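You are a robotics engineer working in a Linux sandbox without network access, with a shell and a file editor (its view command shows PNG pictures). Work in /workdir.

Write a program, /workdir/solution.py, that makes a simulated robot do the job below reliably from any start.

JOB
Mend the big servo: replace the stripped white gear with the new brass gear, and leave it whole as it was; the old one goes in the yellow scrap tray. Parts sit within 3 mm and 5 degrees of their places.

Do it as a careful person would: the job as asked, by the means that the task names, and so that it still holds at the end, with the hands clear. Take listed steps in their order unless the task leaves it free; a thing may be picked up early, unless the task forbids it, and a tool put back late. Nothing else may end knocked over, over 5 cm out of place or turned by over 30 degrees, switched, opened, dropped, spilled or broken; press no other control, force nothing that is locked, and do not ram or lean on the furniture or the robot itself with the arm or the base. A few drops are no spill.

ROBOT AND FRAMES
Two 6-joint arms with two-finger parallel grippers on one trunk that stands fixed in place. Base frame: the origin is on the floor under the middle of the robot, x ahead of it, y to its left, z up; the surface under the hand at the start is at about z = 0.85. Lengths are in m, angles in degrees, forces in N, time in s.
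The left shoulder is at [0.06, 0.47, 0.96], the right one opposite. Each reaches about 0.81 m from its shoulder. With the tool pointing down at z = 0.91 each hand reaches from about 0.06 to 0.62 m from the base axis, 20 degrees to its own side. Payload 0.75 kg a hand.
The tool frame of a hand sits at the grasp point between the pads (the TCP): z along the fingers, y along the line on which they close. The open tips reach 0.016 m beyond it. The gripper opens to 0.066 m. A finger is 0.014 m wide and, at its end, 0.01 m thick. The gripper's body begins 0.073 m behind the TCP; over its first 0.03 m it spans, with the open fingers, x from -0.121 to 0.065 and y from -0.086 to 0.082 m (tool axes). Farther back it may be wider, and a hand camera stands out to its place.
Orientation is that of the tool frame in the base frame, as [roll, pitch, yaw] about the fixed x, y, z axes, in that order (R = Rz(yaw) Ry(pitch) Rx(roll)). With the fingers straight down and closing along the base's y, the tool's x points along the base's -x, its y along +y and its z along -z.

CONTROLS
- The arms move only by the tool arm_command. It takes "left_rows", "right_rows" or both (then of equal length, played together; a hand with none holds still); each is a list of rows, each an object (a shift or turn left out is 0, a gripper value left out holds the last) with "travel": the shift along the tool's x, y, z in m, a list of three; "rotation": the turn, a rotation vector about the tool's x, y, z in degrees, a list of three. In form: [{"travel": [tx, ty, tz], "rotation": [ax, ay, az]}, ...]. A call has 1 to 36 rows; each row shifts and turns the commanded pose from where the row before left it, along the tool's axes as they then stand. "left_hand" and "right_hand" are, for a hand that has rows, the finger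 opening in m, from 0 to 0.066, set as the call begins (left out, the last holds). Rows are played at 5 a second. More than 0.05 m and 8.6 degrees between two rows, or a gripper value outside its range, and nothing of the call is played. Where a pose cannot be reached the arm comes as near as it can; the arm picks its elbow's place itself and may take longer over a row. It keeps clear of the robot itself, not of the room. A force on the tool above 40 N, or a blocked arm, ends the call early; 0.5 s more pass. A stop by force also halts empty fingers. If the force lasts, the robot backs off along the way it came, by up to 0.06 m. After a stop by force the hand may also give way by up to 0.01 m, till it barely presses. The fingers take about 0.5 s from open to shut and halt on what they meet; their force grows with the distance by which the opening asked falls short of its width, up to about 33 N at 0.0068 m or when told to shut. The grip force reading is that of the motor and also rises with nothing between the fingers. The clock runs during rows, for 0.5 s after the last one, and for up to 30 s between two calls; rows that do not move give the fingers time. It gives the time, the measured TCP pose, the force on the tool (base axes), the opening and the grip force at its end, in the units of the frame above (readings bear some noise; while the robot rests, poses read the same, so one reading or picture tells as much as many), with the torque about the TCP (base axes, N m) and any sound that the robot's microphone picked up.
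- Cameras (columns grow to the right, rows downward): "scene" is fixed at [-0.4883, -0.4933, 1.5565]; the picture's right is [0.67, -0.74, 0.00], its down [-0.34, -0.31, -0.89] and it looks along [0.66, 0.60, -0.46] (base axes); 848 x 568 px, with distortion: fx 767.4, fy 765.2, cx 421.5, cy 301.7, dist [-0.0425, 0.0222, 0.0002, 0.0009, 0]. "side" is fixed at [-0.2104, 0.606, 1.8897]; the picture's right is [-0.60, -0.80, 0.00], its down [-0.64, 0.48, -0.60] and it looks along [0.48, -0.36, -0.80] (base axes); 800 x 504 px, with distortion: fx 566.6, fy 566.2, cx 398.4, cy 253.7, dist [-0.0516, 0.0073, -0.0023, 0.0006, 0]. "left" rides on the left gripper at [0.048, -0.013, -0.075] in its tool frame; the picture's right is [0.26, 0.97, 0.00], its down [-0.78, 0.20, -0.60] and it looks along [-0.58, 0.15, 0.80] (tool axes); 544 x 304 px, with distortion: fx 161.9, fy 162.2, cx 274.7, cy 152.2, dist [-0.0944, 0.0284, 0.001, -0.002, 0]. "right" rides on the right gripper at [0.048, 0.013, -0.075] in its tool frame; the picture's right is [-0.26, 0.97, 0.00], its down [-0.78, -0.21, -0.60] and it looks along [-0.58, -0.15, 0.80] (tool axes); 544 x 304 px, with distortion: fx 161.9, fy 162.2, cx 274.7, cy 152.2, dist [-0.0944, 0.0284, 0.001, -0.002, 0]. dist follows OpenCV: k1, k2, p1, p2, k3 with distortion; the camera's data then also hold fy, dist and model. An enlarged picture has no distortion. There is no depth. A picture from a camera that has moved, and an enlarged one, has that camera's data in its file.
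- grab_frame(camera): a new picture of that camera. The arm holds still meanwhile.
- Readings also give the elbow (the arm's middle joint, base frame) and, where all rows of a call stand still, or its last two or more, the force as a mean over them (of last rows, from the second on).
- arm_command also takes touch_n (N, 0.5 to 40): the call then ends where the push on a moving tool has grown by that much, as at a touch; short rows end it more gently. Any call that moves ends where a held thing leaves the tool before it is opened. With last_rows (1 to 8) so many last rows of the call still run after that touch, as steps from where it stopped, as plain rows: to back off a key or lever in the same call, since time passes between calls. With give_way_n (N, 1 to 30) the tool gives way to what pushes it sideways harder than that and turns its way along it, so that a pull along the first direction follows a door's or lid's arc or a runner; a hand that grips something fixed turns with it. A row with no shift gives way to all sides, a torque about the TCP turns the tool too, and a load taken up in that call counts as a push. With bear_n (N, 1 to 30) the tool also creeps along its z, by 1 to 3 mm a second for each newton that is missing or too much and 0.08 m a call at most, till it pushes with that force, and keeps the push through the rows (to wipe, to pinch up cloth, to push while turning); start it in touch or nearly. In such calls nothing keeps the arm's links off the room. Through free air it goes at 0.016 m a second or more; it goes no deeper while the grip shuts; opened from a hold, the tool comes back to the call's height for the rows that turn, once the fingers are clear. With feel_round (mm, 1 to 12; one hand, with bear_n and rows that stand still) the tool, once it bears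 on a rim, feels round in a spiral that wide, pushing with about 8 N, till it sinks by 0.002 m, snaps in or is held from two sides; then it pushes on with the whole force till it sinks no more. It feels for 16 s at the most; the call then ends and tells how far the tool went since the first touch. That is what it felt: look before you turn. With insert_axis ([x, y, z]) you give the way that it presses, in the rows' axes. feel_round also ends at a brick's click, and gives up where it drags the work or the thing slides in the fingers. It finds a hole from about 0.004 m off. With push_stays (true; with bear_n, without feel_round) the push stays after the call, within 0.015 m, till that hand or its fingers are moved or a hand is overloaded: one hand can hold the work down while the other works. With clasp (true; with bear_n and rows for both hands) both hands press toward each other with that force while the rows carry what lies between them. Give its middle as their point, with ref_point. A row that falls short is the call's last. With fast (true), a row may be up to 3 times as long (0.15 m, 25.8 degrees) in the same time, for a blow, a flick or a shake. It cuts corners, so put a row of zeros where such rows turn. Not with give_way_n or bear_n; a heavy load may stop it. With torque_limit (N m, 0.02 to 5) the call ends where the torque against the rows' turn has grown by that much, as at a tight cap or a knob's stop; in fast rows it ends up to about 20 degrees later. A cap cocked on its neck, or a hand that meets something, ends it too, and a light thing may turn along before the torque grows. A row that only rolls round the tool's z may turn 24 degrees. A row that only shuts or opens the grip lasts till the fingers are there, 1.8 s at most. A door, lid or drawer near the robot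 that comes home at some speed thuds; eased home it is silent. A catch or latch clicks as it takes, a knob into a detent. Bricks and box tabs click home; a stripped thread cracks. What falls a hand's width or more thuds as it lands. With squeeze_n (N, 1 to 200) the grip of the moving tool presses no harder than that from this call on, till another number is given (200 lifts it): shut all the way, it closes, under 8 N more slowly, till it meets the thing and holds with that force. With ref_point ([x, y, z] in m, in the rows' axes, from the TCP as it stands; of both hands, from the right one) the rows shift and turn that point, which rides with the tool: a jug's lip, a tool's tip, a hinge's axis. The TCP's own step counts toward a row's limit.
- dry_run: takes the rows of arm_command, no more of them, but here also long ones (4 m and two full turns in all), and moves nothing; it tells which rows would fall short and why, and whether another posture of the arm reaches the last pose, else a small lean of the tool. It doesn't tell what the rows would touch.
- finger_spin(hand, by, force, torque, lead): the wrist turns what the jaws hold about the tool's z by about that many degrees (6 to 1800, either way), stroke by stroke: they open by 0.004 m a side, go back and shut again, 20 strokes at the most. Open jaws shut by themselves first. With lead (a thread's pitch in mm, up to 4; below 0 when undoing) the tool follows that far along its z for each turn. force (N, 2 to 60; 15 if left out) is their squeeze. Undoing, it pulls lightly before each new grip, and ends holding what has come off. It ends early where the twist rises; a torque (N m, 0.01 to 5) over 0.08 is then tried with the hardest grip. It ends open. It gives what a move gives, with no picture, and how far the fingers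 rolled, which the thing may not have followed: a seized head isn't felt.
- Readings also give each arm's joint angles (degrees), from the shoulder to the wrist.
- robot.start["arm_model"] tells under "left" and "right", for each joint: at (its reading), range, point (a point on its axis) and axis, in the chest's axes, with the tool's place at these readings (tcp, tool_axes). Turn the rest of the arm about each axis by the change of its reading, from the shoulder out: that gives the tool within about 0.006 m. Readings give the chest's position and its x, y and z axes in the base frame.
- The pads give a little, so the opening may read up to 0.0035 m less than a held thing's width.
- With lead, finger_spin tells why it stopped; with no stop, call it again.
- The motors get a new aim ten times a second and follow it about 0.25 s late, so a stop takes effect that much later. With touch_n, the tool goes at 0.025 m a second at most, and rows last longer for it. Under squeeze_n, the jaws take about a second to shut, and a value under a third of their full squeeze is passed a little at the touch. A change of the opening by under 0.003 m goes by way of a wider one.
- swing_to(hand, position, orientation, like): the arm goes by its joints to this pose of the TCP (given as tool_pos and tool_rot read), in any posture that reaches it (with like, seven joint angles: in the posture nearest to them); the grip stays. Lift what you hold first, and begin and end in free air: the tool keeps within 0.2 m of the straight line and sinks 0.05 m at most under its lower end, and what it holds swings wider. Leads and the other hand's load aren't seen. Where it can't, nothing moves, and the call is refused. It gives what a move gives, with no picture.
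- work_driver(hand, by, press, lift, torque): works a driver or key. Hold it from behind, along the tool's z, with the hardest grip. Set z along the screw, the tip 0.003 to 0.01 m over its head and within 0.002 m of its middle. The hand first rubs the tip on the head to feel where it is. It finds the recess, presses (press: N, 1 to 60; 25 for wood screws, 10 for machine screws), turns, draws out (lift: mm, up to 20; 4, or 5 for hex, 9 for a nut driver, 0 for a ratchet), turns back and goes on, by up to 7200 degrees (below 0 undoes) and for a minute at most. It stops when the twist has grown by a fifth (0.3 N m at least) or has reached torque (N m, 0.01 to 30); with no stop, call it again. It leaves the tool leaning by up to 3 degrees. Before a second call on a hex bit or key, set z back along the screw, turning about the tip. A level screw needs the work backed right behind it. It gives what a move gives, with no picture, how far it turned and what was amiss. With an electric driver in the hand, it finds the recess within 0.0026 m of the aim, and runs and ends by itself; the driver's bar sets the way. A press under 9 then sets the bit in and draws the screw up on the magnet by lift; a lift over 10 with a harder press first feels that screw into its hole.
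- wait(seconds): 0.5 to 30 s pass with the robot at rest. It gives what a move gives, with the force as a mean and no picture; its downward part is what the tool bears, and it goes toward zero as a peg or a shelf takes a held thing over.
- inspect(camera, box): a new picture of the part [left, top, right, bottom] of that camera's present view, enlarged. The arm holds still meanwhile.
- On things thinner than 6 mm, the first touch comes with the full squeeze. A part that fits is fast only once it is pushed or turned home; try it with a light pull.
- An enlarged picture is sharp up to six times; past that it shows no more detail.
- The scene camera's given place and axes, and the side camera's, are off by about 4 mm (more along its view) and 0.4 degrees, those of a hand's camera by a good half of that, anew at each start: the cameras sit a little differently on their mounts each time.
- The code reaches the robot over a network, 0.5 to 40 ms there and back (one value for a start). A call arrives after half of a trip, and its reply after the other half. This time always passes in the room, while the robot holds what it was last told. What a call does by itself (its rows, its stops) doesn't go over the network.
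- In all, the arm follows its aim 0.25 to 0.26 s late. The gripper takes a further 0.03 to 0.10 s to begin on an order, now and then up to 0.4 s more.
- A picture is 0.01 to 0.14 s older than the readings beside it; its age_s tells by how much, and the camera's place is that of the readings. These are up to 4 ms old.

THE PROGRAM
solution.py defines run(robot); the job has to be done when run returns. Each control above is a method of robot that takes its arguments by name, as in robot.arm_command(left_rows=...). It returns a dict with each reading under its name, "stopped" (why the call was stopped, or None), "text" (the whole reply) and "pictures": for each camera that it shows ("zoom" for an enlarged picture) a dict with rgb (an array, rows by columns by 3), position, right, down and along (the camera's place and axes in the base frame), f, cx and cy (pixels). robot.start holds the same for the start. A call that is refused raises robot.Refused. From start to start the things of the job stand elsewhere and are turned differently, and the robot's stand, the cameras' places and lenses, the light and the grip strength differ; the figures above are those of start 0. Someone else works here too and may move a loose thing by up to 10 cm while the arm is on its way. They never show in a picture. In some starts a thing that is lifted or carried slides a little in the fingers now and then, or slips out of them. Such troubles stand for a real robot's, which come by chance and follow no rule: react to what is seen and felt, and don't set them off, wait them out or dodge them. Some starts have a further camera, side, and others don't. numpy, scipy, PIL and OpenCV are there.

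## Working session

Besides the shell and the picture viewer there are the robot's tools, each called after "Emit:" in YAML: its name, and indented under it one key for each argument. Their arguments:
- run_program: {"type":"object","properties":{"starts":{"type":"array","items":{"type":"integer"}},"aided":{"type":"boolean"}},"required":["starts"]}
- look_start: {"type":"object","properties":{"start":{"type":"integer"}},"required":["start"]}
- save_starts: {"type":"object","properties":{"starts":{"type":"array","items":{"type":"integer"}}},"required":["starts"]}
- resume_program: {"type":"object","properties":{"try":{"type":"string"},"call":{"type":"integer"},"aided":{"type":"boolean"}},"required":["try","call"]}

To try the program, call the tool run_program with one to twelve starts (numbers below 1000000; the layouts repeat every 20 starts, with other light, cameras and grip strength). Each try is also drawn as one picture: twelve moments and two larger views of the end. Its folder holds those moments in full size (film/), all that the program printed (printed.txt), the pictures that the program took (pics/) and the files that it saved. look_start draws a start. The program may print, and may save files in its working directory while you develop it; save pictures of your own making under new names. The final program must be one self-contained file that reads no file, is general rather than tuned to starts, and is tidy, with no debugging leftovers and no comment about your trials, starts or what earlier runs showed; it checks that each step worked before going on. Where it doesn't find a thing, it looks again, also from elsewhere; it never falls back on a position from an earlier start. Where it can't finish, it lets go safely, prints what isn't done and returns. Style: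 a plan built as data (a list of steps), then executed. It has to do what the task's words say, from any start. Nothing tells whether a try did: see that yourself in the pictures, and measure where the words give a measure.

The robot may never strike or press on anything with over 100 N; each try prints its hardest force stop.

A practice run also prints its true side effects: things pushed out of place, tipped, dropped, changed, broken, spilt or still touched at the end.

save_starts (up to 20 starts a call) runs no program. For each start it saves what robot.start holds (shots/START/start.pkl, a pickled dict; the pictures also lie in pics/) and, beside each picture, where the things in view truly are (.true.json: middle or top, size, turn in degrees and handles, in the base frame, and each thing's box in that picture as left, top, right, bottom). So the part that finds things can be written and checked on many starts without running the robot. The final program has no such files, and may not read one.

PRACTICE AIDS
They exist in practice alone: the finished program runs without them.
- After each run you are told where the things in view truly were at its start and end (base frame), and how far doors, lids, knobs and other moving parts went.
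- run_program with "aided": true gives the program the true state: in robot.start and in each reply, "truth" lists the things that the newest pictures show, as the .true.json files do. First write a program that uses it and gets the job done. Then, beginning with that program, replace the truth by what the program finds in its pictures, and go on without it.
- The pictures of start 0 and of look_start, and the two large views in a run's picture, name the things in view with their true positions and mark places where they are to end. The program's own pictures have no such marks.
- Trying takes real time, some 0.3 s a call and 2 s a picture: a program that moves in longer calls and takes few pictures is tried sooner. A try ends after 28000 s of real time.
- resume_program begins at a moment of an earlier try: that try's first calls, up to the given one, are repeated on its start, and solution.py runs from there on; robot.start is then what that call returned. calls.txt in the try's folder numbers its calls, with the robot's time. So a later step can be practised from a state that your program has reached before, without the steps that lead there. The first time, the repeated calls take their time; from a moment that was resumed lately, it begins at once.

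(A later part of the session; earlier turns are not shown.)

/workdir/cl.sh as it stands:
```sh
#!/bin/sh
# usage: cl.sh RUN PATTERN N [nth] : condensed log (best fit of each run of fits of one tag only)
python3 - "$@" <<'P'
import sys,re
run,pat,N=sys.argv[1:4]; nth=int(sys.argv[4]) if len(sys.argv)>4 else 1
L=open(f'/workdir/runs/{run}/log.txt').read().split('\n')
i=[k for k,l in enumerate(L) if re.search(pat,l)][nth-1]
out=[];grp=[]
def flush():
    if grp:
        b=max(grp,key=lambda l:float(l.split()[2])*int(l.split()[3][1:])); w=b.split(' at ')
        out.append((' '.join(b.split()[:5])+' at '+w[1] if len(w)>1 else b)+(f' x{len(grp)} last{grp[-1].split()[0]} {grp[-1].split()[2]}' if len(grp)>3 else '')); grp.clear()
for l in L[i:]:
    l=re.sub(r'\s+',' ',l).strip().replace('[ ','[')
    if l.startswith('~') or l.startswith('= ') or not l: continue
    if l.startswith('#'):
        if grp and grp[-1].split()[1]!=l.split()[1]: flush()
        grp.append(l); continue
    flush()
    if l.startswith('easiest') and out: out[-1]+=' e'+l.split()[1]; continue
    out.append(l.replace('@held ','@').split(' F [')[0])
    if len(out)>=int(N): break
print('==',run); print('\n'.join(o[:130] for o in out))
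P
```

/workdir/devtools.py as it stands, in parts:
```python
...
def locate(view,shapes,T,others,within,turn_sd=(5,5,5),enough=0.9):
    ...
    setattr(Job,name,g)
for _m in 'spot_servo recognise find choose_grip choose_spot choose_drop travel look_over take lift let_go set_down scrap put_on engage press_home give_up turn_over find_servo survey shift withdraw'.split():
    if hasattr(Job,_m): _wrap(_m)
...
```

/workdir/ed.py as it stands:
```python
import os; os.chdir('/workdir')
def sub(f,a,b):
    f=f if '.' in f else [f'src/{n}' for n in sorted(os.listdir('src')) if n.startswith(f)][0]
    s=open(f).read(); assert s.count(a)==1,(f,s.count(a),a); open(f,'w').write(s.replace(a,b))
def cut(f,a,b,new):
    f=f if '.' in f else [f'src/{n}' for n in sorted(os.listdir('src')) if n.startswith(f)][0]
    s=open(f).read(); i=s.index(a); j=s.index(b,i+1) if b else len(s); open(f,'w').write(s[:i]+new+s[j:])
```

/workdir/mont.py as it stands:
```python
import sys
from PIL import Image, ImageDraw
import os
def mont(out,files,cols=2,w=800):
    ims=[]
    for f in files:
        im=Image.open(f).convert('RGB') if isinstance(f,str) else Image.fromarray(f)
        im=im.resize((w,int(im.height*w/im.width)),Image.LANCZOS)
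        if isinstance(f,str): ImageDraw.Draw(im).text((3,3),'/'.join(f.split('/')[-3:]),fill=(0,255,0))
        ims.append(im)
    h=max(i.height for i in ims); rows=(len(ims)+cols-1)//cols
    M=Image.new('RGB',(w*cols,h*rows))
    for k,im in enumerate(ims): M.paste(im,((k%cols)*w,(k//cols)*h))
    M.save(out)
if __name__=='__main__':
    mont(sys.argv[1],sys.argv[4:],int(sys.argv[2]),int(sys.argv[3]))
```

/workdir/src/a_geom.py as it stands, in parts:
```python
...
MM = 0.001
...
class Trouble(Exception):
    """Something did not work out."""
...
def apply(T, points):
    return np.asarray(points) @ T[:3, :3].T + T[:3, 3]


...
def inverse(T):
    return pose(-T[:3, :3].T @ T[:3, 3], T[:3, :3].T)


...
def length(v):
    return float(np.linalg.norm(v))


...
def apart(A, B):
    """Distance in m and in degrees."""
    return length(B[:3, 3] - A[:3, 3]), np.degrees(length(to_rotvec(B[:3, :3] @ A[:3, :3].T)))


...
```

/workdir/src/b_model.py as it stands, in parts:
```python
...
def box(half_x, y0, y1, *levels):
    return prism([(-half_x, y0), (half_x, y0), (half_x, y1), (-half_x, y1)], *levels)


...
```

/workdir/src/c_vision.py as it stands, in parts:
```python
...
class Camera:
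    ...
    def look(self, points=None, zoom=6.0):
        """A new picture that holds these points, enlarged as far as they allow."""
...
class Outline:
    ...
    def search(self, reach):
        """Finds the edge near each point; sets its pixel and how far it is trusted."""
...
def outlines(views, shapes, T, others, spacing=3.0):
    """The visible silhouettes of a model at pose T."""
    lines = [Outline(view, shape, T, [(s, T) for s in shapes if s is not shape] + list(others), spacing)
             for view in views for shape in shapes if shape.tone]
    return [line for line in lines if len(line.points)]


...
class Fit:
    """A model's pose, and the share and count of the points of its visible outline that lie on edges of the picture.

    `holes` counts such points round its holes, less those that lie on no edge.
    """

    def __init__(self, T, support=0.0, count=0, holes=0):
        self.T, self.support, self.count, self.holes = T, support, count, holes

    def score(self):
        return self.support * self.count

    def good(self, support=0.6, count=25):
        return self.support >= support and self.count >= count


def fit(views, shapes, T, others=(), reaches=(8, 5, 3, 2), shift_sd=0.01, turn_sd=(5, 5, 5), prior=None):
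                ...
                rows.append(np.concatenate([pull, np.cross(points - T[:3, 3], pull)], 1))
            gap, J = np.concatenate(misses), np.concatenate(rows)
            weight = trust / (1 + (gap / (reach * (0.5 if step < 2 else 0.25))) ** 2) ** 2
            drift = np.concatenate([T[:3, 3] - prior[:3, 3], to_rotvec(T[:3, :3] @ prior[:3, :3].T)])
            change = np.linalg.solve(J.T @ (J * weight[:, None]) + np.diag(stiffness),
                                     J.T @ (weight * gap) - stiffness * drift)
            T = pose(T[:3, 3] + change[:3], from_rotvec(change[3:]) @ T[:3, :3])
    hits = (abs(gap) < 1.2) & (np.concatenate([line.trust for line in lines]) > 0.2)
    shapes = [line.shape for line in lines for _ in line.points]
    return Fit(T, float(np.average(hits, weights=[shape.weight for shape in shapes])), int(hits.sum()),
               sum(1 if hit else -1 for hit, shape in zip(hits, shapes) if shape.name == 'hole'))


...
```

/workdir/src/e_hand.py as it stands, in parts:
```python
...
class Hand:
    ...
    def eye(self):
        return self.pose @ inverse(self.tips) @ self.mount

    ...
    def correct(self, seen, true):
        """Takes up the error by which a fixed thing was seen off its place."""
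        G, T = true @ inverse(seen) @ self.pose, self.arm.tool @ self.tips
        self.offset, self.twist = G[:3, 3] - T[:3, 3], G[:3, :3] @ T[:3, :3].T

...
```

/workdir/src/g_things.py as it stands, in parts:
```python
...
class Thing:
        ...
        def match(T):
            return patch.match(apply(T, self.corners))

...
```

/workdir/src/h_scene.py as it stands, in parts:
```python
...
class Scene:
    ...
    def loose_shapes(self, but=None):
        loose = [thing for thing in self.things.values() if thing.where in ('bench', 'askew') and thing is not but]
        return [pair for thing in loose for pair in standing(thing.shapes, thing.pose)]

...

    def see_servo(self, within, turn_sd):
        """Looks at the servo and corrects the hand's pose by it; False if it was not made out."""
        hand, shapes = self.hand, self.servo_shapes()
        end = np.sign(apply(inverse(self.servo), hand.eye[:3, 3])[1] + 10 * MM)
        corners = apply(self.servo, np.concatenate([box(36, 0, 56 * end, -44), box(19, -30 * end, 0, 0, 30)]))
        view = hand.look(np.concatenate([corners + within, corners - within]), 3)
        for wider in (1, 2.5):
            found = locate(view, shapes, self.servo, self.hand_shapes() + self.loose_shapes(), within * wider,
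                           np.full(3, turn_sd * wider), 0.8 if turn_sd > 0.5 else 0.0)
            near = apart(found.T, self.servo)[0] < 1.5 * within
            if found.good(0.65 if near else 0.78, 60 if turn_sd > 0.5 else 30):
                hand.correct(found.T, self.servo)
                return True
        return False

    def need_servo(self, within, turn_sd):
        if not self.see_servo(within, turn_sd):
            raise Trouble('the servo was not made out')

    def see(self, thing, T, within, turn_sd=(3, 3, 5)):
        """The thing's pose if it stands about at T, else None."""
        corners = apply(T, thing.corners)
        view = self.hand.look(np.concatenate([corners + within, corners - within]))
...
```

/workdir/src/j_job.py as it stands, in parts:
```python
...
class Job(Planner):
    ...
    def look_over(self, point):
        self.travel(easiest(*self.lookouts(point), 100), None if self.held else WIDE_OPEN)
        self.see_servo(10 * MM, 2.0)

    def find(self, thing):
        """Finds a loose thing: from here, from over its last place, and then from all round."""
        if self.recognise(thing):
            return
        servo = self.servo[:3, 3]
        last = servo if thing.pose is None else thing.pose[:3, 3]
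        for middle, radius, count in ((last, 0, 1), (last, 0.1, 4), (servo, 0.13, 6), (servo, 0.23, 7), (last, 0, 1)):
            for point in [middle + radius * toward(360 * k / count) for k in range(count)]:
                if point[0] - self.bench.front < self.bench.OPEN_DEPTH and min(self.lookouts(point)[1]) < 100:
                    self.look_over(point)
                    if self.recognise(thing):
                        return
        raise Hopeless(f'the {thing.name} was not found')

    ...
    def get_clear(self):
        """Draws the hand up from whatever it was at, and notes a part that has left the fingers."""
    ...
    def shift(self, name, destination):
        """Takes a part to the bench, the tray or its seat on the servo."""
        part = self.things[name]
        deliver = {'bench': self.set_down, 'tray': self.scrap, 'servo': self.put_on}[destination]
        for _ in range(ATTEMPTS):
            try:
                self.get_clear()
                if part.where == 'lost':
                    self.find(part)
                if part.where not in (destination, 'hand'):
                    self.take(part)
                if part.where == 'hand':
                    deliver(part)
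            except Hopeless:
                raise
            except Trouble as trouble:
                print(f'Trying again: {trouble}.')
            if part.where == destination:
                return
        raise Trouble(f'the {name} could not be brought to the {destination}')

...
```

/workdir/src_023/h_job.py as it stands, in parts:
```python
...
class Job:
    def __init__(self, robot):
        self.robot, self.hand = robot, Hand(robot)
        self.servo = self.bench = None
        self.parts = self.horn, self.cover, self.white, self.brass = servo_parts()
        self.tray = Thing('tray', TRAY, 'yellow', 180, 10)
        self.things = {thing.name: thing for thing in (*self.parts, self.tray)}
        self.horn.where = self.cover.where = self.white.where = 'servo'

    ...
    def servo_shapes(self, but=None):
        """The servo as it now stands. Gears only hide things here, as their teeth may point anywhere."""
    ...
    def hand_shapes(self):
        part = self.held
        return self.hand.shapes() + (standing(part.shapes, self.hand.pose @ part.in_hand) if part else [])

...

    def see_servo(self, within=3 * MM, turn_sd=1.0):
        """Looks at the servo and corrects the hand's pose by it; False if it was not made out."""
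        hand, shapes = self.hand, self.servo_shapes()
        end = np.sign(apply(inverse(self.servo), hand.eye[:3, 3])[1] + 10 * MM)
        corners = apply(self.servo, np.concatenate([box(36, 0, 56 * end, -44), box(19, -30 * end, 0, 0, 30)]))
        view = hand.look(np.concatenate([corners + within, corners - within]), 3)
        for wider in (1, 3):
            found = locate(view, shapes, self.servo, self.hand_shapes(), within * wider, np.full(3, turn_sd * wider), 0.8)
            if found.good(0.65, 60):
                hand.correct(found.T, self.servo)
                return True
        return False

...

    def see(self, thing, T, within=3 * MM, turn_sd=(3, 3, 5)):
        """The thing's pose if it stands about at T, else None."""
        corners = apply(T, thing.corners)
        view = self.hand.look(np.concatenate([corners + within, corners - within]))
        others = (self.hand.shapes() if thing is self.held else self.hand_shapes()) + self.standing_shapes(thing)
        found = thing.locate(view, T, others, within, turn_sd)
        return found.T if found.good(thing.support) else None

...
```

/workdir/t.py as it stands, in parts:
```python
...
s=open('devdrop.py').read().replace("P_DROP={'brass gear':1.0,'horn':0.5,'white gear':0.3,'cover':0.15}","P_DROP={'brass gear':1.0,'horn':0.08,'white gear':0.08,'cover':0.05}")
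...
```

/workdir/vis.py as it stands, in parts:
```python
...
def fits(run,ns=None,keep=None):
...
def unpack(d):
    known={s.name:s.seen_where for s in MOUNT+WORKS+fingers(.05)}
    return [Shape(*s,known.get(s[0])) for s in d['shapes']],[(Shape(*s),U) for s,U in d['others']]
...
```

View /workdir/v/a.png

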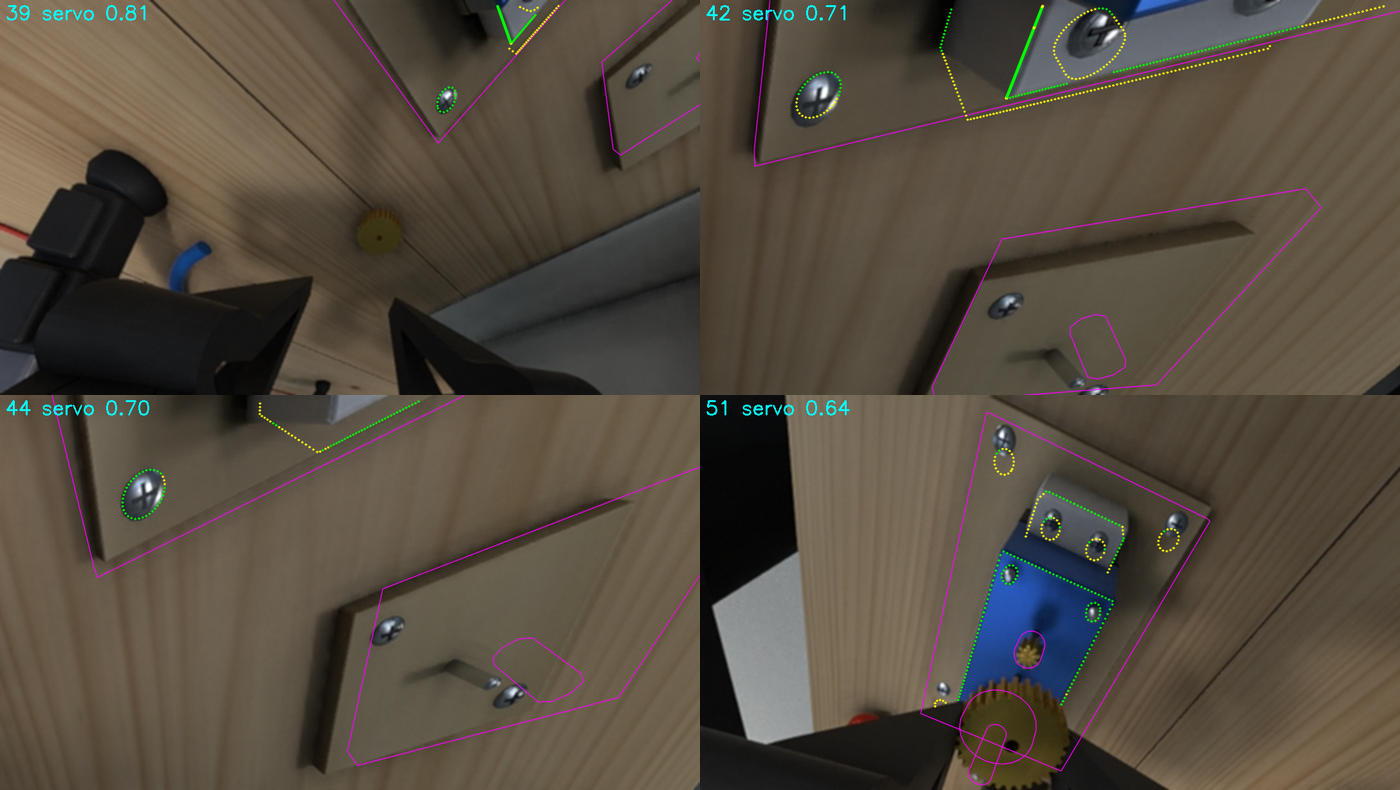

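```bash
cd /workdir; ls runs/03[1-4]*/fits.pkl | wc -l; cat > ext.py <<'E'
from vis import *
rows=[]
for f in sorted(glob.glob('/workdir/runs/03[1-4]*/fits.pkl')):
    run=f.split('/')[-2]
    F=fits(run,keep=lambda d:d['tag']=='servo' and d['turn_sd'][0]>0.5 and d['n']>1)
    for n,d in F.items():
        sh,ot=unpack(d); L=outlines([d['view']],sh,d['prior'],ot)
        P=np.concatenate([l.points for l in L]) if L else np.zeros((1,3))
        L=outlines([d['view']],sh,d['T'],ot); H=[np.zeros((0,3))]
        for l in L:
            l.search(2); H.append(l.points[(l.trust>.2)&(np.linalg.norm(l.found-l.pixels,axis=1)<1.2)])
        H=np.concatenate(H); 
        if len(H)==0: H=np.zeros((1,3))
        dist,ang=apart(d['T'],d['prior'])
        rows.append((run,n,d['support'],d['count'],length(np.ptp(P,axis=0))*1000,length(np.ptp(H,axis=0))*1000,length(H.std(0))*1000,dist*1000,ang,d['turn_sd'][0],d['within']*1000))
pickle.dump(rows,open('/tmp/ext.pkl','wb'))
E
time python3 ext.py; python3 - <<'E'
import pickle,numpy as np
R=pickle.load(open('/tmp/ext.pkl','rb'))
A=np.array([r[2:] for r in R]); ok=(A[:,0]>=.65)&(A[:,1]>=60)
print(len(A),ok.sum())
for lo,hi in ((0,8),(8,12),(12,15),(15,18),(18,21),(21,25),(25,30),(30,99)):
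    m=ok&(A[:,4]>=lo)&(A[:,4]<hi)
    if m.any(): print(lo,hi,m.sum(),'sup',np.percentile(A[m,0],[5,50]).round(2),'ang',np.percentile(A[m,6],[50,90,100]).round(1),'dist',np.percentile(A[m,5],[50,90,100]).round(1),'ptp',np.percentile(A[m,3],[0,50,100]).round())
for r,o in zip(R,ok):
    if o and (r[8]>4.5 or r[2]<.76): print(r[0],r[1],np.round(r[2:],2))
E
```

```text
43
864 602
12 15 2 sup [0.71 0.75] ang [4.  6.9 7.6] dist [ 7.6  9.9 10.5] ptp [41. 53. 64.]
15 18 5 sup [0.71 0.81] ang [1.  6.7 8.6] dist [ 7.4 12.8 15.2] ptp [39. 55. 80.]
18 21 4 sup [0.86 0.95] ang [1.3 1.7 1.8] dist [4.  5.6 6.2] ptp [57. 75. 79.]
21 25 21 sup [0.72 0.92] ang [1.  1.9 2.4] dist [ 3.9  8.5 11.2] ptp [ 66.  86. 101.]
25 30 56 sup [0.84 0.96] ang [1.3 2.3 9.8] dist [ 2.8  6.3 13.6] ptp [ 85.  94. 139.]
30 99 514 sup [0.79 0.92] ang [0.8 2.1 6.9] dist [ 3.2 10.  33. ] ptp [100. 141. 158.]
031_start162 2 [  0.91 286.   157.77 156.87  47.73   9.93   5.57   2.    10.  ]
031_start166 48 [7.200e-01 3.100e+02 7.674e+01 7.589e+01 2.196e+01 1.123e+01 2.800e-01
 2.000e+00 8.000e+00]
031_start166 49 [7.200e-01 3.100e+02 7.674e+01 7.589e+01 2.196e+01 1.123e+01 2.800e-01
 5.000e+00 2.000e+01]
031_start167 2 [  0.81 311.   157.77 156.15  46.97  11.94   5.22   2.    10.  ]
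032_start171 2 [  0.9  281.   157.78 157.77  49.67   5.56   5.18   2.    10.  ]
032_start172 2 [  0.94 309.   157.77 157.78  48.66  12.3    6.89   2.    10.  ]
032_start173 11 [  0.79 184.   157.77 152.27  51.27  19.3    5.51   5.    25.  ]
032_start174 77 [  0.75 149.   140.98 139.46  40.13   3.54   0.69   2.     8.  ]
032_start175 17 [  0.72 187.   128.07 128.07  32.67   2.07   0.59   2.     6.  ]
032_start175 101 [  0.72 189.   122.24 122.41  32.37   1.39   0.63   2.     8.  ]
032_start176 18 [  0.72 189.   138.09 139.23  33.11   3.     0.71   2.     6.  ]
032_start179 3 [  0.89 416.   157.78 152.59  44.81  28.45   4.89   5.    25.  ]
032_start179 70 [  0.73  81.   133.1  127.02  43.97   9.19   2.07   2.     8.  ]
033_start180 61 [  0.74  93.   108.34 110.34  31.28  11.26   1.51   2.    10.  ]
033_start181 52 [  0.73  64.   128.39 116.83  39.5    4.43   1.27   2.     6.  ]
033_start181 74 [ 0.73 66.   24.84 55.07 16.08  7.43  3.75  5.   20.  ]
033_start181 86 [  0.86 301.   140.91 139.99  43.99  20.01   6.53   5.    20.  ]
033_start181 102 [  0.7  146.   124.28 123.11  36.7    2.76   1.44   2.     6.  ]
033_start184 107 [  0.75 215.   141.58 141.47  42.7    2.15   0.59   2.     8.  ]
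033_start186 39 [  0.75 321.    76.75  75.98  22.15   8.53   0.79   2.     8.  ]
033_start186 63 [  0.66 148.   140.78 139.78  37.01   3.14   1.36   2.     6.  ]
033_start187 2 [  0.89 298.   157.78 157.95  49.68  10.74   5.29   2.    10.  ]
033_start190 79 [  0.75 161.   140.97 139.58  43.18   3.05   0.6    2.     8.  ]
033_start191 2 [  0.84 308.   157.78 157.05  46.31  12.67   5.32   2.    10.  ]
033_start192 5 [  0.9  300.   157.78 156.3   48.58  13.72   6.6    5.    25.  ]
033_start192 91 [  0.77 132.   140.83 140.43  47.62  33.04   5.54   5.    25.  ]
034_start202 3 [  0.81 209.   157.79 154.03  48.95  16.57   6.14   5.    25.  ]
034_start204 20 [  0.74 225.   141.6  140.62  39.8    1.97   0.63   2.     6.  ]
034_start207 8 [  0.85 256.   157.77 156.94  49.22  13.31   5.27   2.    10.  ]
034_start211 3 [  0.91 347.   157.79 158.18  49.59  16.56   5.6    5.    25.  ]
034_start211 39 [  0.81 138.    38.09  55.19  17.37  15.16   8.62   5.    20.  ]
034_start211 42 [  0.71 440.    70.62  64.08  13.77  10.51   7.57   5.    20.  ]
034_start211 44 [ 0.7  66.   70.82 39.11 16.53  9.33  0.91  2.    8.  ]
034_start211 63 [  0.66 166.   140.92 100.55  27.4   13.63   9.77   5.    20.  ]
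real	3m0.677s
user	3m51.581s
sys	0m1.844s
```

```bash
cd /workdir && cat > ctx.py <<'E'
import re,glob,pickle,sys,numpy as np,collections
R={(r[0],r[1]):r for r in pickle.load(open('/tmp/ext.pkl','rb'))}
S=collections.defaultdict(list)
for f in sorted(glob.glob('/workdir/runs/03[1-9]*/log.txt')):
    run=f.split('/')[-2]; stack=[]; prev=None
    if run=='034_start211': continue
    L=open(f).read().split('\n')
    for i,l in enumerate(L):
        ind=len(l)-len(l.lstrip()); s=l.strip()
        while stack and stack[-1][0]>=ind: stack.pop()
        if s.startswith('> '): stack.append((ind,' '.join(s.split()[1:3]) if s.split()[1] in('take','put_on','engage','press_home','set_down') else s.split()[1]))
        m=re.match(r'#(\d+) servo ([\d.]+) n(\d+)',s)
        if m and not re.match(r'#\d+ servo',L[i+1].strip()):
            r=R.get((run,int(m[1]))); S[stack[-1][1]+(' free' if r else ' fine')].append((float(m[2]),int(m[3]),r[6] if r else 0,run[4:].replace('start',''),int(m[1])))
for k,v in sorted(S.items()):
    a=np.array([x[:3] for x in v]); print(f'{k:24}',len(v),'sup',np.percentile(a[:,0],[0,2,10,50]).round(2),'n',np.percentile(a[:,1],[0,5,50]).round(),'spread',np.percentile(a[:,2],[0,5,20]).round(),[f'{x[3]}#{x[4]}' for x in sorted(v)[:2]])
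E
python3 ctx.py
```

```text
engage brass fine        306 sup [0.9  0.91 0.93 0.95] n [219. 233. 260.] spread [0. 0. 0.] ['173#70', '173#62']
engage cover fine        297 sup [0.81 0.83 0.88 0.94] n [ 85.  96. 102.] spread [0. 0. 0.] ['171#94', '160#91']
engage horn fine         543 sup [0.86 0.88 0.91 0.95] n [245. 310. 366.] spread [0. 0. 0.] ['189#146', '209#107']
look_over fine           9 sup [0.85 0.85 0.86 0.91] n [237. 255. 368.] spread [0. 0. 0.] ['193#3', '193#4']
look_over free           183 sup [0.38 0.75 0.81 0.9 ] n [ 20. 116. 354.] spread [ 3. 39. 46.] ['189#3', '192#89']
press_home brass fine    45 sup [0.81 0.84 0.87 0.92] n [207. 220. 239.] spread [0. 0. 0.] ['173#74', '183#83']
put_on brass fine        129 sup [0.9  0.91 0.94 0.96] n [217. 231. 272.] spread [0. 0. 0.] ['173#56', '183#73']
put_on brass free        39 sup [0.94 0.94 0.95 0.97] n [215. 235. 278.] spread [29. 35. 36.] ['167#43', '208#43']
put_on cover fine        131 sup [0.74 0.84 0.88 0.95] n [ 90.  96. 108.] spread [0. 0. 0.] ['171#87', '179#98']
put_on cover free        39 sup [0.92 0.92 0.93 0.96] n [148. 154. 165.] spread [24. 26. 26.] ['179#76', '207#78']
put_on horn fine         89 sup [0.86 0.88 0.92 0.95] n [245. 301. 372.] spread [0. 0. 0.] ['189#165', '189#126']
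put_on horn free         39 sup [0.87 0.87 0.9  0.93] n [227. 252. 299.] spread [45. 46. 46.] ['175#113', '167#116']
set_down brass free      26 sup [0.21 0.22 0.24 0.26] n [61. 62. 71.] spread [18. 21. 27.] ['171#176', '171#154']
set_down cover fine      3 sup [0.89 0.89 0.89 0.9 ] n [137. 137. 140.] spread [0. 0. 0.] ['171#27', '165#26']
set_down cover free      43 sup [0.   0.21 0.67 0.89] n [  0.  19. 138.] spread [ 0. 23. 25.] ['183#23', '163#25']
set_down horn fine       3 sup [0.21 0.21 0.22 0.25] n [52. 52. 54.] spread [0. 0. 0.] ['193#17', '171#19']
set_down horn free       41 sup [0.11 0.21 0.26 0.56] n [ 27.  47. 132.] spread [14. 21. 31.] ['162#27', '180#17']
spot_servo fine          47 sup [0.16 0.16 0.77 0.93] n [ 99. 266. 483.] spread [0. 0. 0.] ['173#8', '207#6']
take brass fine          3 sup [0.61 0.62 0.66 0.86] n [112. 116. 156.] spread [0. 0. 0.] ['171#41', '165#38']
take brass free          64 sup [0.   0.   0.   0.87] n [  0.   0. 159.] spread [ 0.  0. 16.] ['164#68', '170#45']
take cover fine          96 sup [0.9  0.9  0.91 0.94] n [160. 442. 491.] spread [0. 0. 0.] ['171#78', '165#78']
take cover free          84 sup [0.16 0.74 0.81 0.92] n [ 18.  82. 300.] spread [23. 26. 38.] ['163#74', '179#70']
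take horn fine           97 sup [0.35 0.61 0.92 0.96] n [ 92. 488. 544.] spread [0. 0. 0.] ['171#119', '165#103']
take horn free           83 sup [0.18 0.25 0.4  0.93] n [ 24.  73. 426.] spread [23. 30. 37.] ['162#120', '169#105']
take white fine          93 sup [0.9  0.9  0.92 0.95] n [243. 260. 277.] spread [0. 0. 0.] ['169#31', '179#31']
take white free          43 sup [0.93 0.94 0.95 0.97] n [236. 249. 284.] spread [36. 36. 37.] ['170#32', '207#34']
```

```bash
cd /workdir && cat > /tmp/e4.py <<'E'
import sys; sys.path.insert(0,'/workdir')
from ed import *
sub('c_vision','''    `holes` counts such points round its holes, less those that lie on no edge.
    """

    def __init__(self, T, support=0.0, count=0, holes=0):
        self.T, self.support, self.count, self.holes = T, support, count, holes
''','''    `spread` is how far such points lie from their middle; `holes` counts those round its holes, less the misses there.
    """

    def __init__(self, T, support=0.0, count=0, spread=0.0, holes=0):
        self.T, self.support, self.count, self.spread, self.holes = T, support, count, spread, holes
''')
sub('c_vision','''    shapes = [line.shape for line in lines for _ in line.points]
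    return Fit(T, float(np.average(hits, weights=[shape.weight for shape in shapes])), int(hits.sum()),
''','''    shapes = [line.shape for line in lines for _ in line.points]
    spread = length(np.concatenate([line.points for line in lines])[hits].std(0)) if hits.any() else 0.0
    return Fit(T, float(np.average(hits, weights=[shape.weight for shape in shapes])), int(hits.sum()), spread,
''')
cut('h_scene','    def see_servo(self','    def see(self, thing','''    def see_servo(self, within, turn_sd):
        """Looks at the servo and corrects the hand's pose by it; False if too little of it was made out."""
        hand, shapes, rough = self.hand, self.servo_shapes(), turn_sd > 0.5
        end = np.sign(apply(inverse(self.servo), hand.eye[:3, 3])[1] + 10 * MM)
        corners = apply(self.servo, np.concatenate([box(36, 0, 56 * end, -44), box(19, -30 * end, 0, 0, 30)]))
        view = hand.look(np.concatenate([corners + within, corners - within]), 3)
        for wider in (1, 2.5):
            found = locate(view, shapes, self.servo, self.hand_shapes() + self.loose_shapes(), within * wider,
                           np.full(3, turn_sd * wider), 0.8 if rough else 0.0)
            near = apart(found.T, self.servo)[0] < 1.5 * within
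            if found.good(0.65 if near else 0.78, 60 if rough else 30) and (found.spread > 20 * MM or not rough):
                hand.correct(found.T, self.servo)
                self.astray = False
                return True
        return False

    def need_servo(self, within, turn_sd):
        if not self.see_servo(within, turn_sd):
            self.astray = True
            raise Trouble('the servo was not made out')

''')
sub('h_scene','''        self.servo = self.bench = None
''','''        self.servo, self.bench, self.astray = None, None, False
''')
sub('j_job','''    def find(self, thing):
''','''    def take_bearings(self):
        """Trusts the motors' word on how the hand is turned again, and looks at the servo from further off."""
        self.hand.twist = np.eye(3)
        self.look_over(self.servo[:3, 3])

    def find(self, thing):
''')
sub('j_job','''                self.get_clear()
                if part.where == 'lost':
''','''                self.get_clear()
                if self.astray:
                    self.take_bearings()
                if part.where == 'lost':
''')
sub('devtools.py','''n{found.count} h{found.holes} d\'''','''n{found.count} h{found.holes}/s{found.spread*1000:.0f} d\'''')
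sub('devtools.py',"give_up turn_over","give_up take_bearings")
E
python3 /tmp/e4.py; grep -n "> \(take\|put_on\|engage\|press_home\|set_down\|scrap\|let_go\)" runs/034_start206/log.txt | cut -c1-70; ./cl.sh 034_start203 "STOPPED" 14
```

```text
47:  > take horn t=16
72:  > set_down horn t=37
86:   > let_go horn bench t=56
93:  > take cover t=61
122:  > set_down cover t=83
137:   > let_go cover bench t=94
144:  > take white gear t=99
175:  > scrap white gear t=130
191:   > let_go white gear lost 0.01 t=142
197:  > take brass gear t=147
224:  > put_on brass gear t=176
239:   > engage brass gear [ 0.0  0.0  0.0] t=192
274:   > press_home brass gear t=214
286:   > let_go brass gear askew t=221
294:  > take cover t=228
318:  > put_on cover t=252
336:   > engage cover [ 0.0  0.0  0.0] t=262
398:   > press_home cover t=293
401:   > let_go cover askew t=295
409:  > take horn t=300
433:  > put_on horn t=319
445:   > engage horn [ 0.0  0.0  0.0] t=326
491:   > engage horn [ 0.0  0.0  0.0] t=351
559:   > engage horn [ 0.0  0.0  0.0] t=386
621:   > engage horn [-0.0  0.0  0.0] t=419
685:   > press_home horn t=455
688:   > let_go horn askew t=456
== 034_start203
STOPPED stopped in row 2 (left hand): the held thing left the tool; the commanded pose is now the measured one
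TROUBLE the left arm stopped: stopped in row 2 (left hand): the held thing left the tool; the commanded pose is now the measured o
TROUBLE the left arm stopped: stopped in row 2 (left hand): the held thing left the tool; the commanded pose is now the measured o
> find white gear t=149
> recognise white gear t=149
#65 white 0.45 n186 h0 at [-0.5 61.7 21.3] [72.6 0.4 0.2] x48 last#85 0.16
> look_over [0.4 0.1 0.9] t=149 e2
> travel [-83.8 17.3 140.2] h-180 l-10 0.066 t=149 e18
#86 servo 0.83 n226 h0 d [4.7 -0.8 5.7] [-2.0 -1.8 1.2]
> recognise white gear t=178
#87 white 0.75 n131 h6 at [0.3 1.1 0.9] [0.1 0.6 0.1]
> take white gear t=178
> choose_grip white gear t=178 e13
> travel [0.4 0.2 52.9] h90 l-10 0.0408 t=178
```

```bash
cd /workdir && sed -n 433,690p runs/034_start206/log.txt | grep -v "#" | sed -e 's/  */ /g' -e 's/grip \[[^]]*\] \[[^]]*\]//' -e 's/ w \[[^]]*\]//' | cut -c1-140 | head -130
```

```text
 > put_on horn t=319
 > travel [ 0.2 -21.8 55.2] h-90 l10 t=319
 ~ miss [-0.6 -0.1 -1.1] dz69 sag [ 0.1 -1.1 0.3 0.2 -0.2 -0.1] F [11.2, -11.7, -0.8]
 @held horn w30.5  off [-0.8 -1.2 22.0] [-0.5 0.3 -0.6] F [11.2, -11.7, -0.8]
 ~ miss [ 0.0 -0.3 3.0] dz-7 sag [ 0.1 -0.8 0.3 0.2 -0.1 -0.0] F [-0.9, 3.1, 3.7]
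 ~ miss [-0.5 -0.2 0.5] dz-3 sag [ 0.1 -0.8 0.3 0.1 -0.1 -0.0] F [-4.4, 5.4, 0.6]
 @held horn w30.5  off [-0.2 -1.4 15.7] [-0.0 0.1 0.0] F [-4.4, 5.4, 0.6]
 > engage horn [ 0.0 0.0 0.0] t=326
 ~ miss [ 0.6 0.3 2.2] dz-5 sag [ 0.1 -0.6 0.3 0.2 -0.2 -0.1] F [1.7, 0.2, 5.5]
 ~ miss [-0.9 -0.0 -0.2] dz-2 sag [ 0.1 -0.5 0.1 0.1 0.1 -0.0] F [2.0, -2.1, 5.2]
 ~ miss [-0.1 0.6 2.0] dz0 sag [ 0.1 -0.4 0.2 0.2 -0.2 -0.0] F [-8.3, 8.8, -1.8]
 ~ miss [ 0.1 0.7 0.2] dz-2 sag [ 0.1 -0.4 0.2 0.3 -0.2 -0.0] F [-0.6, 0.2, 5.3]
 ~ miss [-0.2 -0.1 -1.0] dz-0 sag [ 0.2 -0.5 0.2 0.1 -0.2 0.2] F [-7.1, 6.2, -1.2]
 @held horn w30.5  off [ 0.1 -1.3 9.9] [-0.0 0.3 -0.1] F [-7.1, 6.2, -1.2]
 ~ miss [ 0.8 0.1 -1.2] dz1 sag [ 0.3 -0.5 0.1 -0.0 -0.1 0.4] F [9.8, -10.7, 1.7]
 ~ miss [ 0.0 0.8 -1.5] dz1 sag [ 0.3 -0.6 0.1 0.1 -0.1 0.1] F [10.0, -8.7, -1.9]
 ~ miss [-0.3 0.8 -1.4] dz2 sag [ 0.3 -0.7 0.1 0.2 -0.2 -0.1] F [6.9, -5.9, -3.7]
 ~ miss [-0.5 -0.1 -1.3] dz1 sag [ 0.3 -0.8 0.1 0.1 -0.2 -0.0] F [7.4, -7.4, -1.1]
 ~ miss [-0.2 -0.2 -1.0] dz1 sag [ 0.3 -0.9 0.0 0.0 -0.2 0.1] F [10.0, -9.3, -1.0]
 ~ miss [ 0.5 -0.6 1.0] dz-2 sag [ 0.2 -0.8 0.0 0.1 -0.1 0.2] F [9.6, -8.3, 1.0]
 @held horn w30.5  off [ 0.4 -1.7 8.6] [-0.1 -0.3 -0.1] F [9.6, -8.3, 1.0]
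 ~ miss [-0.2 -0.3 1.8] dz-2 sag [ 0.2 -0.7 0.0 0.1 -0.1 0.2] F [-1.5, 0.2, -3.5]
 @held horn w30.5  off [-0.0 -1.6 8.7] [-0.1 -0.2 -0.1] F [-1.5, 0.2, -3.5]
 ~ miss [-0.2 -0.4 1.8] dz-2 sag [ 0.2 -0.6 0.0 0.1 -0.0 0.2] F [6.0, -6.0, 1.3]
 @held horn w30.5  off [-0.0 -1.5 8.7] [-0.1 -0.2 -0.0] F [6.0, -6.0, 1.3]
 ~ miss [-0.2 0.1 1.6] dz-2 sag [ 0.2 -0.4 -0.0 0.2 0.0 0.2] F [5.8, -5.8, 1.1]
 @held horn w30.5  off [-0.2 -1.4 8.6] [-0.1 -0.1 -0.0] F [5.8, -5.8, 1.1]
 ~ miss [-0.3 0.2 1.6] dz-2 sag [ 0.2 -0.3 -0.1 0.1 0.0 0.3] F [-5.5, 5.2, -3.8]
 @held horn w30.5  off [-0.2 -1.3 8.6] [-0.1 -0.1 -0.0] F [-5.5, 5.2, -3.8]
 ~ miss [-0.1 0.1 1.7] dz-2 sag [ 0.2 -0.2 -0.1 0.1 0.0 0.4] F [-0.9, -0.8, 0.8]
 @held horn w30.5  off [-0.4 -1.2 8.7] [-0.1 -0.1 -0.0] F [-0.9, -0.8, 0.8]
 ~ miss [ 0.0 -0.2 1.6] dz-2 sag [ 0.2 -0.0 -0.1 0.1 0.1 0.3] F [-2.8, 3.0, 0.8]
 @held horn w30.5  off [-0.3 -1.2 8.7] [-0.1 0.0 0.2] F [-2.8, 3.0, 0.8]
 ~ miss [-0.2 -0.3 1.7] dz-2 sag [ 0.2 0.1 -0.1 0.0 0.1 0.2] F [-3.5, 3.5, 1.7]
 @held horn w30.5  off [-0.1 -1.5 8.7] [-0.1 0.0 0.3] F [-3.5, 3.5, 1.7]
 > engage horn [ 0.0 0.0 0.0] t=351
 ~ miss [-1.9 1.5 -2.6] dz2 sag [ 0.2 -0.9 -0.3 0.1 -0.2 0.1] F [5.4, -3.5, -5.9]
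 ~ miss [ 0.9 -1.1 2.2] dz3 sag [ 0.2 -0.8 -0.1 0.1 -0.2 -0.0] F [-0.5, -0.4, -7.2]
 ~ miss [-0.1 0.3 -0.6] dz-2 sag [ 0.2 -0.8 -0.2 0.1 -0.1 -0.0] F [12.2, -11.5, 0.6]
 @held horn w30.5  off [-0.2 -0.7 10.4] [ 0.2 -0.1 0.0] F [12.2, -11.5, 0.6]
 ~ miss [-1.4 0.9 -0.6] dz0 sag [ 0.2 -0.7 -0.4 0.1 -0.1 -0.1] F [2.0, -2.7, -6.0]
 ~ miss [ 1.3 -1.3 3.6] dz1 sag [ 0.2 -0.6 -0.1 0.0 -0.1 0.1] F [-9.5, 9.1, -3.6]
 ~ miss [ 0.4 -0.7 1.7] dz-4 sag [ 0.1 -0.5 -0.0 0.2 -0.1 -0.0] F [-0.2, 0.6, 3.4]
 ~ miss [ 0.3 -0.5 1.5] dz-2 sag [ 0.0 -0.4 0.0 0.4 -0.1 -0.1] F [-0.1, 0.0, 3.2]
 ~ miss [-0.2 0.3 0.0] dz-2 sag [ 0.1 -0.5 0.1 0.3 -0.3 0.0] F [1.3, -1.9, 4.9]
 ~ miss [ 0.9 -0.3 0.0] dz-2 sag [ 0.1 -0.5 0.1 0.3 -0.3 -0.0] F [3.0, -1.9, 5.3]
 @held horn w30.5  off [ 0.7 -1.3 8.8] [-0.0 0.0 0.2] F [3.0, -1.9, 5.3]
 ~ miss [-0.1 0.4 0.2] dz-2 sag [ 0.2 -0.4 0.0 0.2 -0.1 -0.1] F [8.0, -6.6, 3.1]
 @held horn w30.5  off [ 0.3 -1.3 7.0] [-0.1 -0.0 0.3] F [8.0, -6.6, 3.1]
 ~ miss [-0.1 0.1 1.3] dz-2 sag [ 0.2 -0.3 -0.1 0.1 -0.1 0.1] F [5.4, -5.7, 4.3]
 @held horn w30.5  off [ 0.1 -1.3 7.0] [-0.1 -0.1 -0.1] F [5.4, -5.7, 4.3]
 ~ miss [-0.3 0.4 1.5] dz-2 sag [ 0.2 -0.1 -0.1 0.1 -0.0 0.2] F [-1.0, 2.0, 0.1]
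 @held horn w30.5  off [ 0.2 -1.2 6.8] [-0.1 -0.0 -0.1] F [-1.0, 2.0, 0.1]
 ~ miss [-0.2 0.4 1.6] dz-2 sag [ 0.3 0.0 -0.2 -0.0 0.0 0.4] F [-0.1, 0.6, 3.1]
 @held horn w30.5  off [ 0.2 -1.1 6.8] [-0.1 -0.0 -0.1] F [-0.1, 0.6, 3.1]
 ~ miss [-0.1 0.3 1.5] dz-2 sag [ 0.3 0.1 -0.2 -0.1 0.0 0.5] F [2.6, -1.5, 6.0]
 @held horn w30.5  off [ 0.3 -1.1 6.7] [-0.0 -0.1 -0.1] F [2.6, -1.5, 6.0]
 ~ miss [-0.3 0.4 1.5] dz-2 sag [ 0.3 0.3 -0.3 -0.1 0.0 0.6] F [1.8, 0.1, 5.4]
 @held horn w30.5  off [ 0.2 -1.0 6.4] [ 0.0 -0.0 -0.1] F [1.8, 0.1, 5.4]
 ~ miss [ 0.1 0.3 1.4] dz-2 sag [ 0.4 0.4 -0.3 -0.1 -0.0 0.6] F [-1.6, 1.2, 6.0]
 @held horn w30.5  off [ 0.3 -0.9 6.4] [ 0.1 -0.0 0.2] F [-1.6, 1.2, 6.0]
 ~ miss [ 0.3 0.3 1.4] dz-2 sag [ 0.4 0.5 -0.3 -0.1 -0.1 0.5] F [1.8, 0.4, 9.6]
 @held horn w30.5  off [ 0.2 -0.8 6.3] [ 0.1 -0.0 0.3] F [1.8, 0.4, 9.6]
 ~ miss [ 0.2 0.4 1.4] dz-2 sag [ 0.4 0.5 -0.2 -0.1 -0.2 0.3] F [1.1, 0.8, 8.9]
 @held horn w30.5  off [ 0.2 -0.7 6.1] [ 0.2 0.0 0.3] F [1.1, 0.8, 8.9]
 ~ miss [ 0.0 0.5 1.5] dz-2 sag [ 0.4 0.6 -0.2 -0.0 -0.3 0.3] F [-0.4, 2.3, 7.7]
 @held horn w30.5  off [ 0.1 -0.5 6.0] [ 0.3 -0.1 -0.1] F [-0.4, 2.3, 7.7]
 ~ miss [ 0.1 0.5 1.6] dz-2 sag [ 0.4 0.7 -0.1 0.1 -0.4 0.3] F [-3.5, 5.2, 7.7]
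 @held horn w30.5  off [ 0.1 -0.6 6.0] [ 0.4 -0.1 -0.1] F [-3.5, 5.2, 7.7]
 ~ miss [ 0.2 0.5 1.7] dz-2 sag [ 0.3 0.7 0.0 0.3 -0.6 0.2] F [-5.5, 6.0, 6.4]
 @held horn w30.5  off [ 0.1 -0.5 6.0] [ 0.5 -0.1 -0.1] F [-5.5, 6.0, 6.4]
 ~ miss [-0.2 -0.1 1.7] dz-2 sag [ 0.3 0.7 0.1 0.3 -0.8 0.3] F [-1.1, 2.2, 8.7]
 @held horn w30.5  off [ 0.1 -0.7 6.0] [ 2.5 0.1 0.0] F [-1.1, 2.2, 8.7]
 > engage horn [ 0.0 0.0 0.0] t=386
 ~ miss [ 1.0 -1.7 -3.1] dz4 sag [-0.0 -0.9 0.3 0.4 -0.2 -0.1] F [10.0, -11.5, 0.8]
 ~ miss [-0.3 0.0 -0.5] dz3 sag [-0.0 -0.9 0.2 0.4 -0.2 -0.0] F [11.4, -11.4, -1.2]
 @held horn w30.5  off [ 1.2 -1.2 10.9] [ 1.5 0.1 0.0] F [11.4, -11.4, -1.2]
 ~ miss [ 0.6 0.2 -0.2] dz-0 sag [ 0.0 -0.8 0.1 0.4 0.0 -0.1] F [11.6, -11.9, 1.1]
 ~ miss [-1.0 0.9 0.3] dz0 sag [ 0.1 -0.8 0.1 0.3 -0.2 -0.1] F [-4.0, 2.0, -6.1]
 ~ miss [ 0.4 -0.2 1.5] dz-0 sag [ 0.1 -0.8 0.3 0.2 -0.4 0.0] F [-3.0, 3.8, -4.2]
 ~ miss [ 1.0 0.0 0.1] dz-2 sag [ 0.2 -0.7 0.2 0.2 -0.2 0.1] F [8.3, -6.6, 1.3]
 ~ miss [-0.5 0.6 -0.2] dz-0 sag [ 0.2 -0.7 0.2 0.3 -0.3 0.2] F [-1.0, 0.8, -2.8]
 ~ miss [-0.5 0.6 -0.2] dz0 sag [ 0.2 -0.7 0.1 0.3 -0.3 0.2] F [-0.1, 1.0, -2.3]
 ~ miss [-0.5 0.6 -0.1] dz0 sag [ 0.2 -0.6 0.1 0.3 -0.4 0.3] F [0.4, 0.8, -2.4]
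 ~ miss [-0.4 0.4 0.3] dz0 sag [ 0.2 -0.6 0.1 0.3 -0.5 0.3] F [-6.9, 7.5, -4.4]
 ~ miss [ 0.4 -1.3 2.0] dz-2 sag [ 0.2 -0.5 0.2 0.3 -0.4 0.1] F [2.5, -0.8, 6.0]
 @held horn w30.5  off [ 1.5 -2.7 11.4] [-0.1 -0.3 0.4] F [2.5, -0.8, 6.0]
 ~ miss [ 0.4 -1.2 1.1] dz-2 sag [ 0.1 -0.5 0.2 0.4 -0.3 -0.2] F [0.9, 0.4, 3.3]
 @held horn w30.5  off [ 1.4 -2.5 11.0] [-0.1 -0.2 0.4] F [0.9, 0.4, 3.3]
 ~ miss [ 0.6 -0.8 1.1] dz-2 sag [ 0.1 -0.4 0.2 0.4 -0.1 -0.1] F [3.2, -3.9, 3.2]
 @held horn w30.5  off [ 1.6 -2.4 10.8] [-0.1 -0.2 -0.2] F [3.2, -3.9, 3.2]
 ~ miss [-0.1 -0.2 -0.1] dz-2 sag [ 0.1 -0.4 0.1 0.3 0.0 0.1] F [9.1, -8.8, 2.3]
 @held horn w30.5  off [ 0.7 -1.4 9.3] [-0.0 -0.1 -0.1] F [9.1, -8.8, 2.3]
 ~ miss [ 0.3 -0.4 1.4] dz-2 sag [ 0.1 -0.2 0.0 0.3 0.1 0.1] F [3.5, -4.9, 0.7]
 @held horn w30.5  off [ 1.3 -1.3 8.7] [-0.1 -0.1 0.0] F [3.5, -4.9, 0.7]
 ~ miss [ 0.0 0.4 1.5] dz-2 sag [ 0.1 -0.1 0.0 0.3 0.1 0.1] F [1.0, -1.4, -0.3]
 @held horn w30.5  off [ 1.2 -1.0 8.8] [-0.0 -0.1 0.0] F [1.0, -1.4, -0.3]
 ~ miss [-0.2 0.4 1.4] dz-2 sag [ 0.1 0.0 -0.1 0.3 0.1 0.1] F [4.2, -4.2, 1.4]
 @held horn w30.5  off [ 1.1 -0.9 8.7] [-0.0 -0.1 0.0] F [4.2, -4.2, 1.4]
 ~ miss [-0.2 0.6 1.5] dz-2 sag [ 0.1 0.2 -0.1 0.3 0.2 0.2] F [-3.2, 1.1, -0.6]
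 @held horn w30.5  off [ 1.1 -0.8 8.7] [-0.0 -0.1 0.0] F [-3.2, 1.1, -0.6]
 ~ miss [-0.2 0.5 1.4] dz-2 sag [ 0.1 0.3 -0.2 0.3 0.2 0.2] F [-0.8, 0.4, 1.0]
 @held horn w30.5  off [ 1.1 -0.8 8.6] [-0.0 -0.0 0.0] F [-0.8, 0.4, 1.0]
 ~ miss [-0.3 0.5 1.4] dz-2 sag [ 0.2 0.4 -0.3 0.3 0.2 0.2] F [-1.3, 0.9, 1.5]
 @held horn w30.5  off [ 1.1 -0.8 8.4] [-0.0 -0.0 0.0] F [-1.3, 0.9, 1.5]
 ~ miss [-0.7 0.7 1.4] dz-2 sag [ 0.2 0.6 -0.3 0.3 0.1 0.2] F [-6.8, 7.2, -1.4]
 @held horn w30.5  off [ 0.8 -0.7 8.3] [ 0.1 0.1 0.0] F [-6.8, 7.2, -1.4]
 ~ miss [-0.1 0.6 1.4] dz-2 sag [ 0.2 0.6 -0.2 0.2 -0.1 0.2] F [-9.3, 8.9, -2.7]
 @held horn w30.5  off [ 0.8 -0.8 8.2] [ 0.1 0.1 0.0] F [-9.3, 8.9, -2.7]
 > engage horn [-0.0 0.0 0.0] t=419
 ~ miss [ 1.4 -0.3 -2.2] dz2 sag [ 0.3 -0.8 0.1 0.1 -0.3 0.5] F [8.5, -6.0, -3.1]
 ~ miss [ 0.2 -0.4 0.4] dz2 sag [ 0.4 -0.8 0.1 0.0 -0.3 0.5] F [12.5, -11.4, -0.7]
 ~ miss [-0.7 1.0 -0.0] dz-0 sag [ 0.4 -0.7 -0.0 0.1 -0.3 0.4] F [5.7, -4.7, -3.0]
 ~ miss [-0.7 -0.6 0.9] dz0 sag [ 0.2 -0.7 0.0 0.2 -0.4 0.2] F [-6.6, 6.0, -2.9]
 ~ miss [-0.6 -1.1 1.1] dz-1 sag [ 0.1 -0.6 0.1 0.2 -0.4 0.1] F [-8.6, 7.4, -1.6]
 ~ miss [ 0.3 -1.6 1.4] dz-1 sag [ 0.0 -0.5 0.1 0.3 -0.2 0.0] F [-4.9, 3.7, 1.4]
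 ~ miss [ 0.5 -1.4 1.3] dz-1 sag [-0.0 -0.5 0.2 0.3 -0.1 0.0] F [-3.2, 2.2, 0.6]
 ~ miss [-0.2 0.2 0.2] dz-1 sag [ 0.0 -0.5 0.2 0.1 -0.2 0.1] F [-6.7, 5.4, 0.6]
 @held horn w30.5  off [-1.3 -1.2 11.2] [ 0.0 0.4 0.0] F [-6.7, 5.4, 0.6]
 ~ miss [ 0.4 0.4 -0.9] dz-1 sag [ 0.1 -0.5 0.1 0.0 -0.1 0.3] F [9.8, -8.4, 0.7]
 ~ miss [ 0.4 0.5 -0.9] dz1 sag [ 0.2 -0.6 0.0 -0.1 0.0 0.5] F [1.9, -2.1, -4.9]
 ~ miss [-0.4 1.1 -1.0] dz1 sag [ 0.3 -0.6 -0.0 -0.1 -0.1 0.7] F [-1.3, 1.6, -7.5]
 ~ miss [ 0.1 1.2 -0.2] dz1 sag [ 0.4 -0.6 -0.1 -0.2 -0.2 0.5] F [3.7, -1.9, -4.0]
 ~ miss [ 0.6 -0.8 0.2] dz0 sag [ 0.3 -0.5 -0.1 0.0 0.1 0.3] F [5.5, -3.5, -2.6]
 ~ miss [-0.1 -1.0 0.4] dz-0 sag [ 0.1 -0.5 -0.1 0.2 0.3 0.0] F [2.4, -3.8, -4.6]
 ~ miss [-1.1 0.4 0.5] dz-0 sag [ 0.1 -0.5 -0.1 0.3 0.0 -0.1] F [-5.1, 3.5, -6.6]
 ~ miss [ 0.8 -0.3 2.6] dz-1 sag [ 0.1 -0.4 0.2 0.2 -0.2 0.1] F [-6.5, 5.7, -2.8]
 ~ miss [ 0.6 -0.0 -0.1] dz-2 sag [ 0.1 -0.4 0.1 0.3 -0.0 -0.1] F [6.1, -4.0, 4.1]
 @held horn w30.5  off [-0.1 -1.2 11.3] [ 0.1 -0.2 0.3] F [6.1, -4.0, 4.1]
 ~ miss [ 0.3 -0.1 1.2] dz-2 sag [ 0.1 -0.3 0.2 0.4 -0.0 -0.0] F [1.3, -1.2, 1.1]
```

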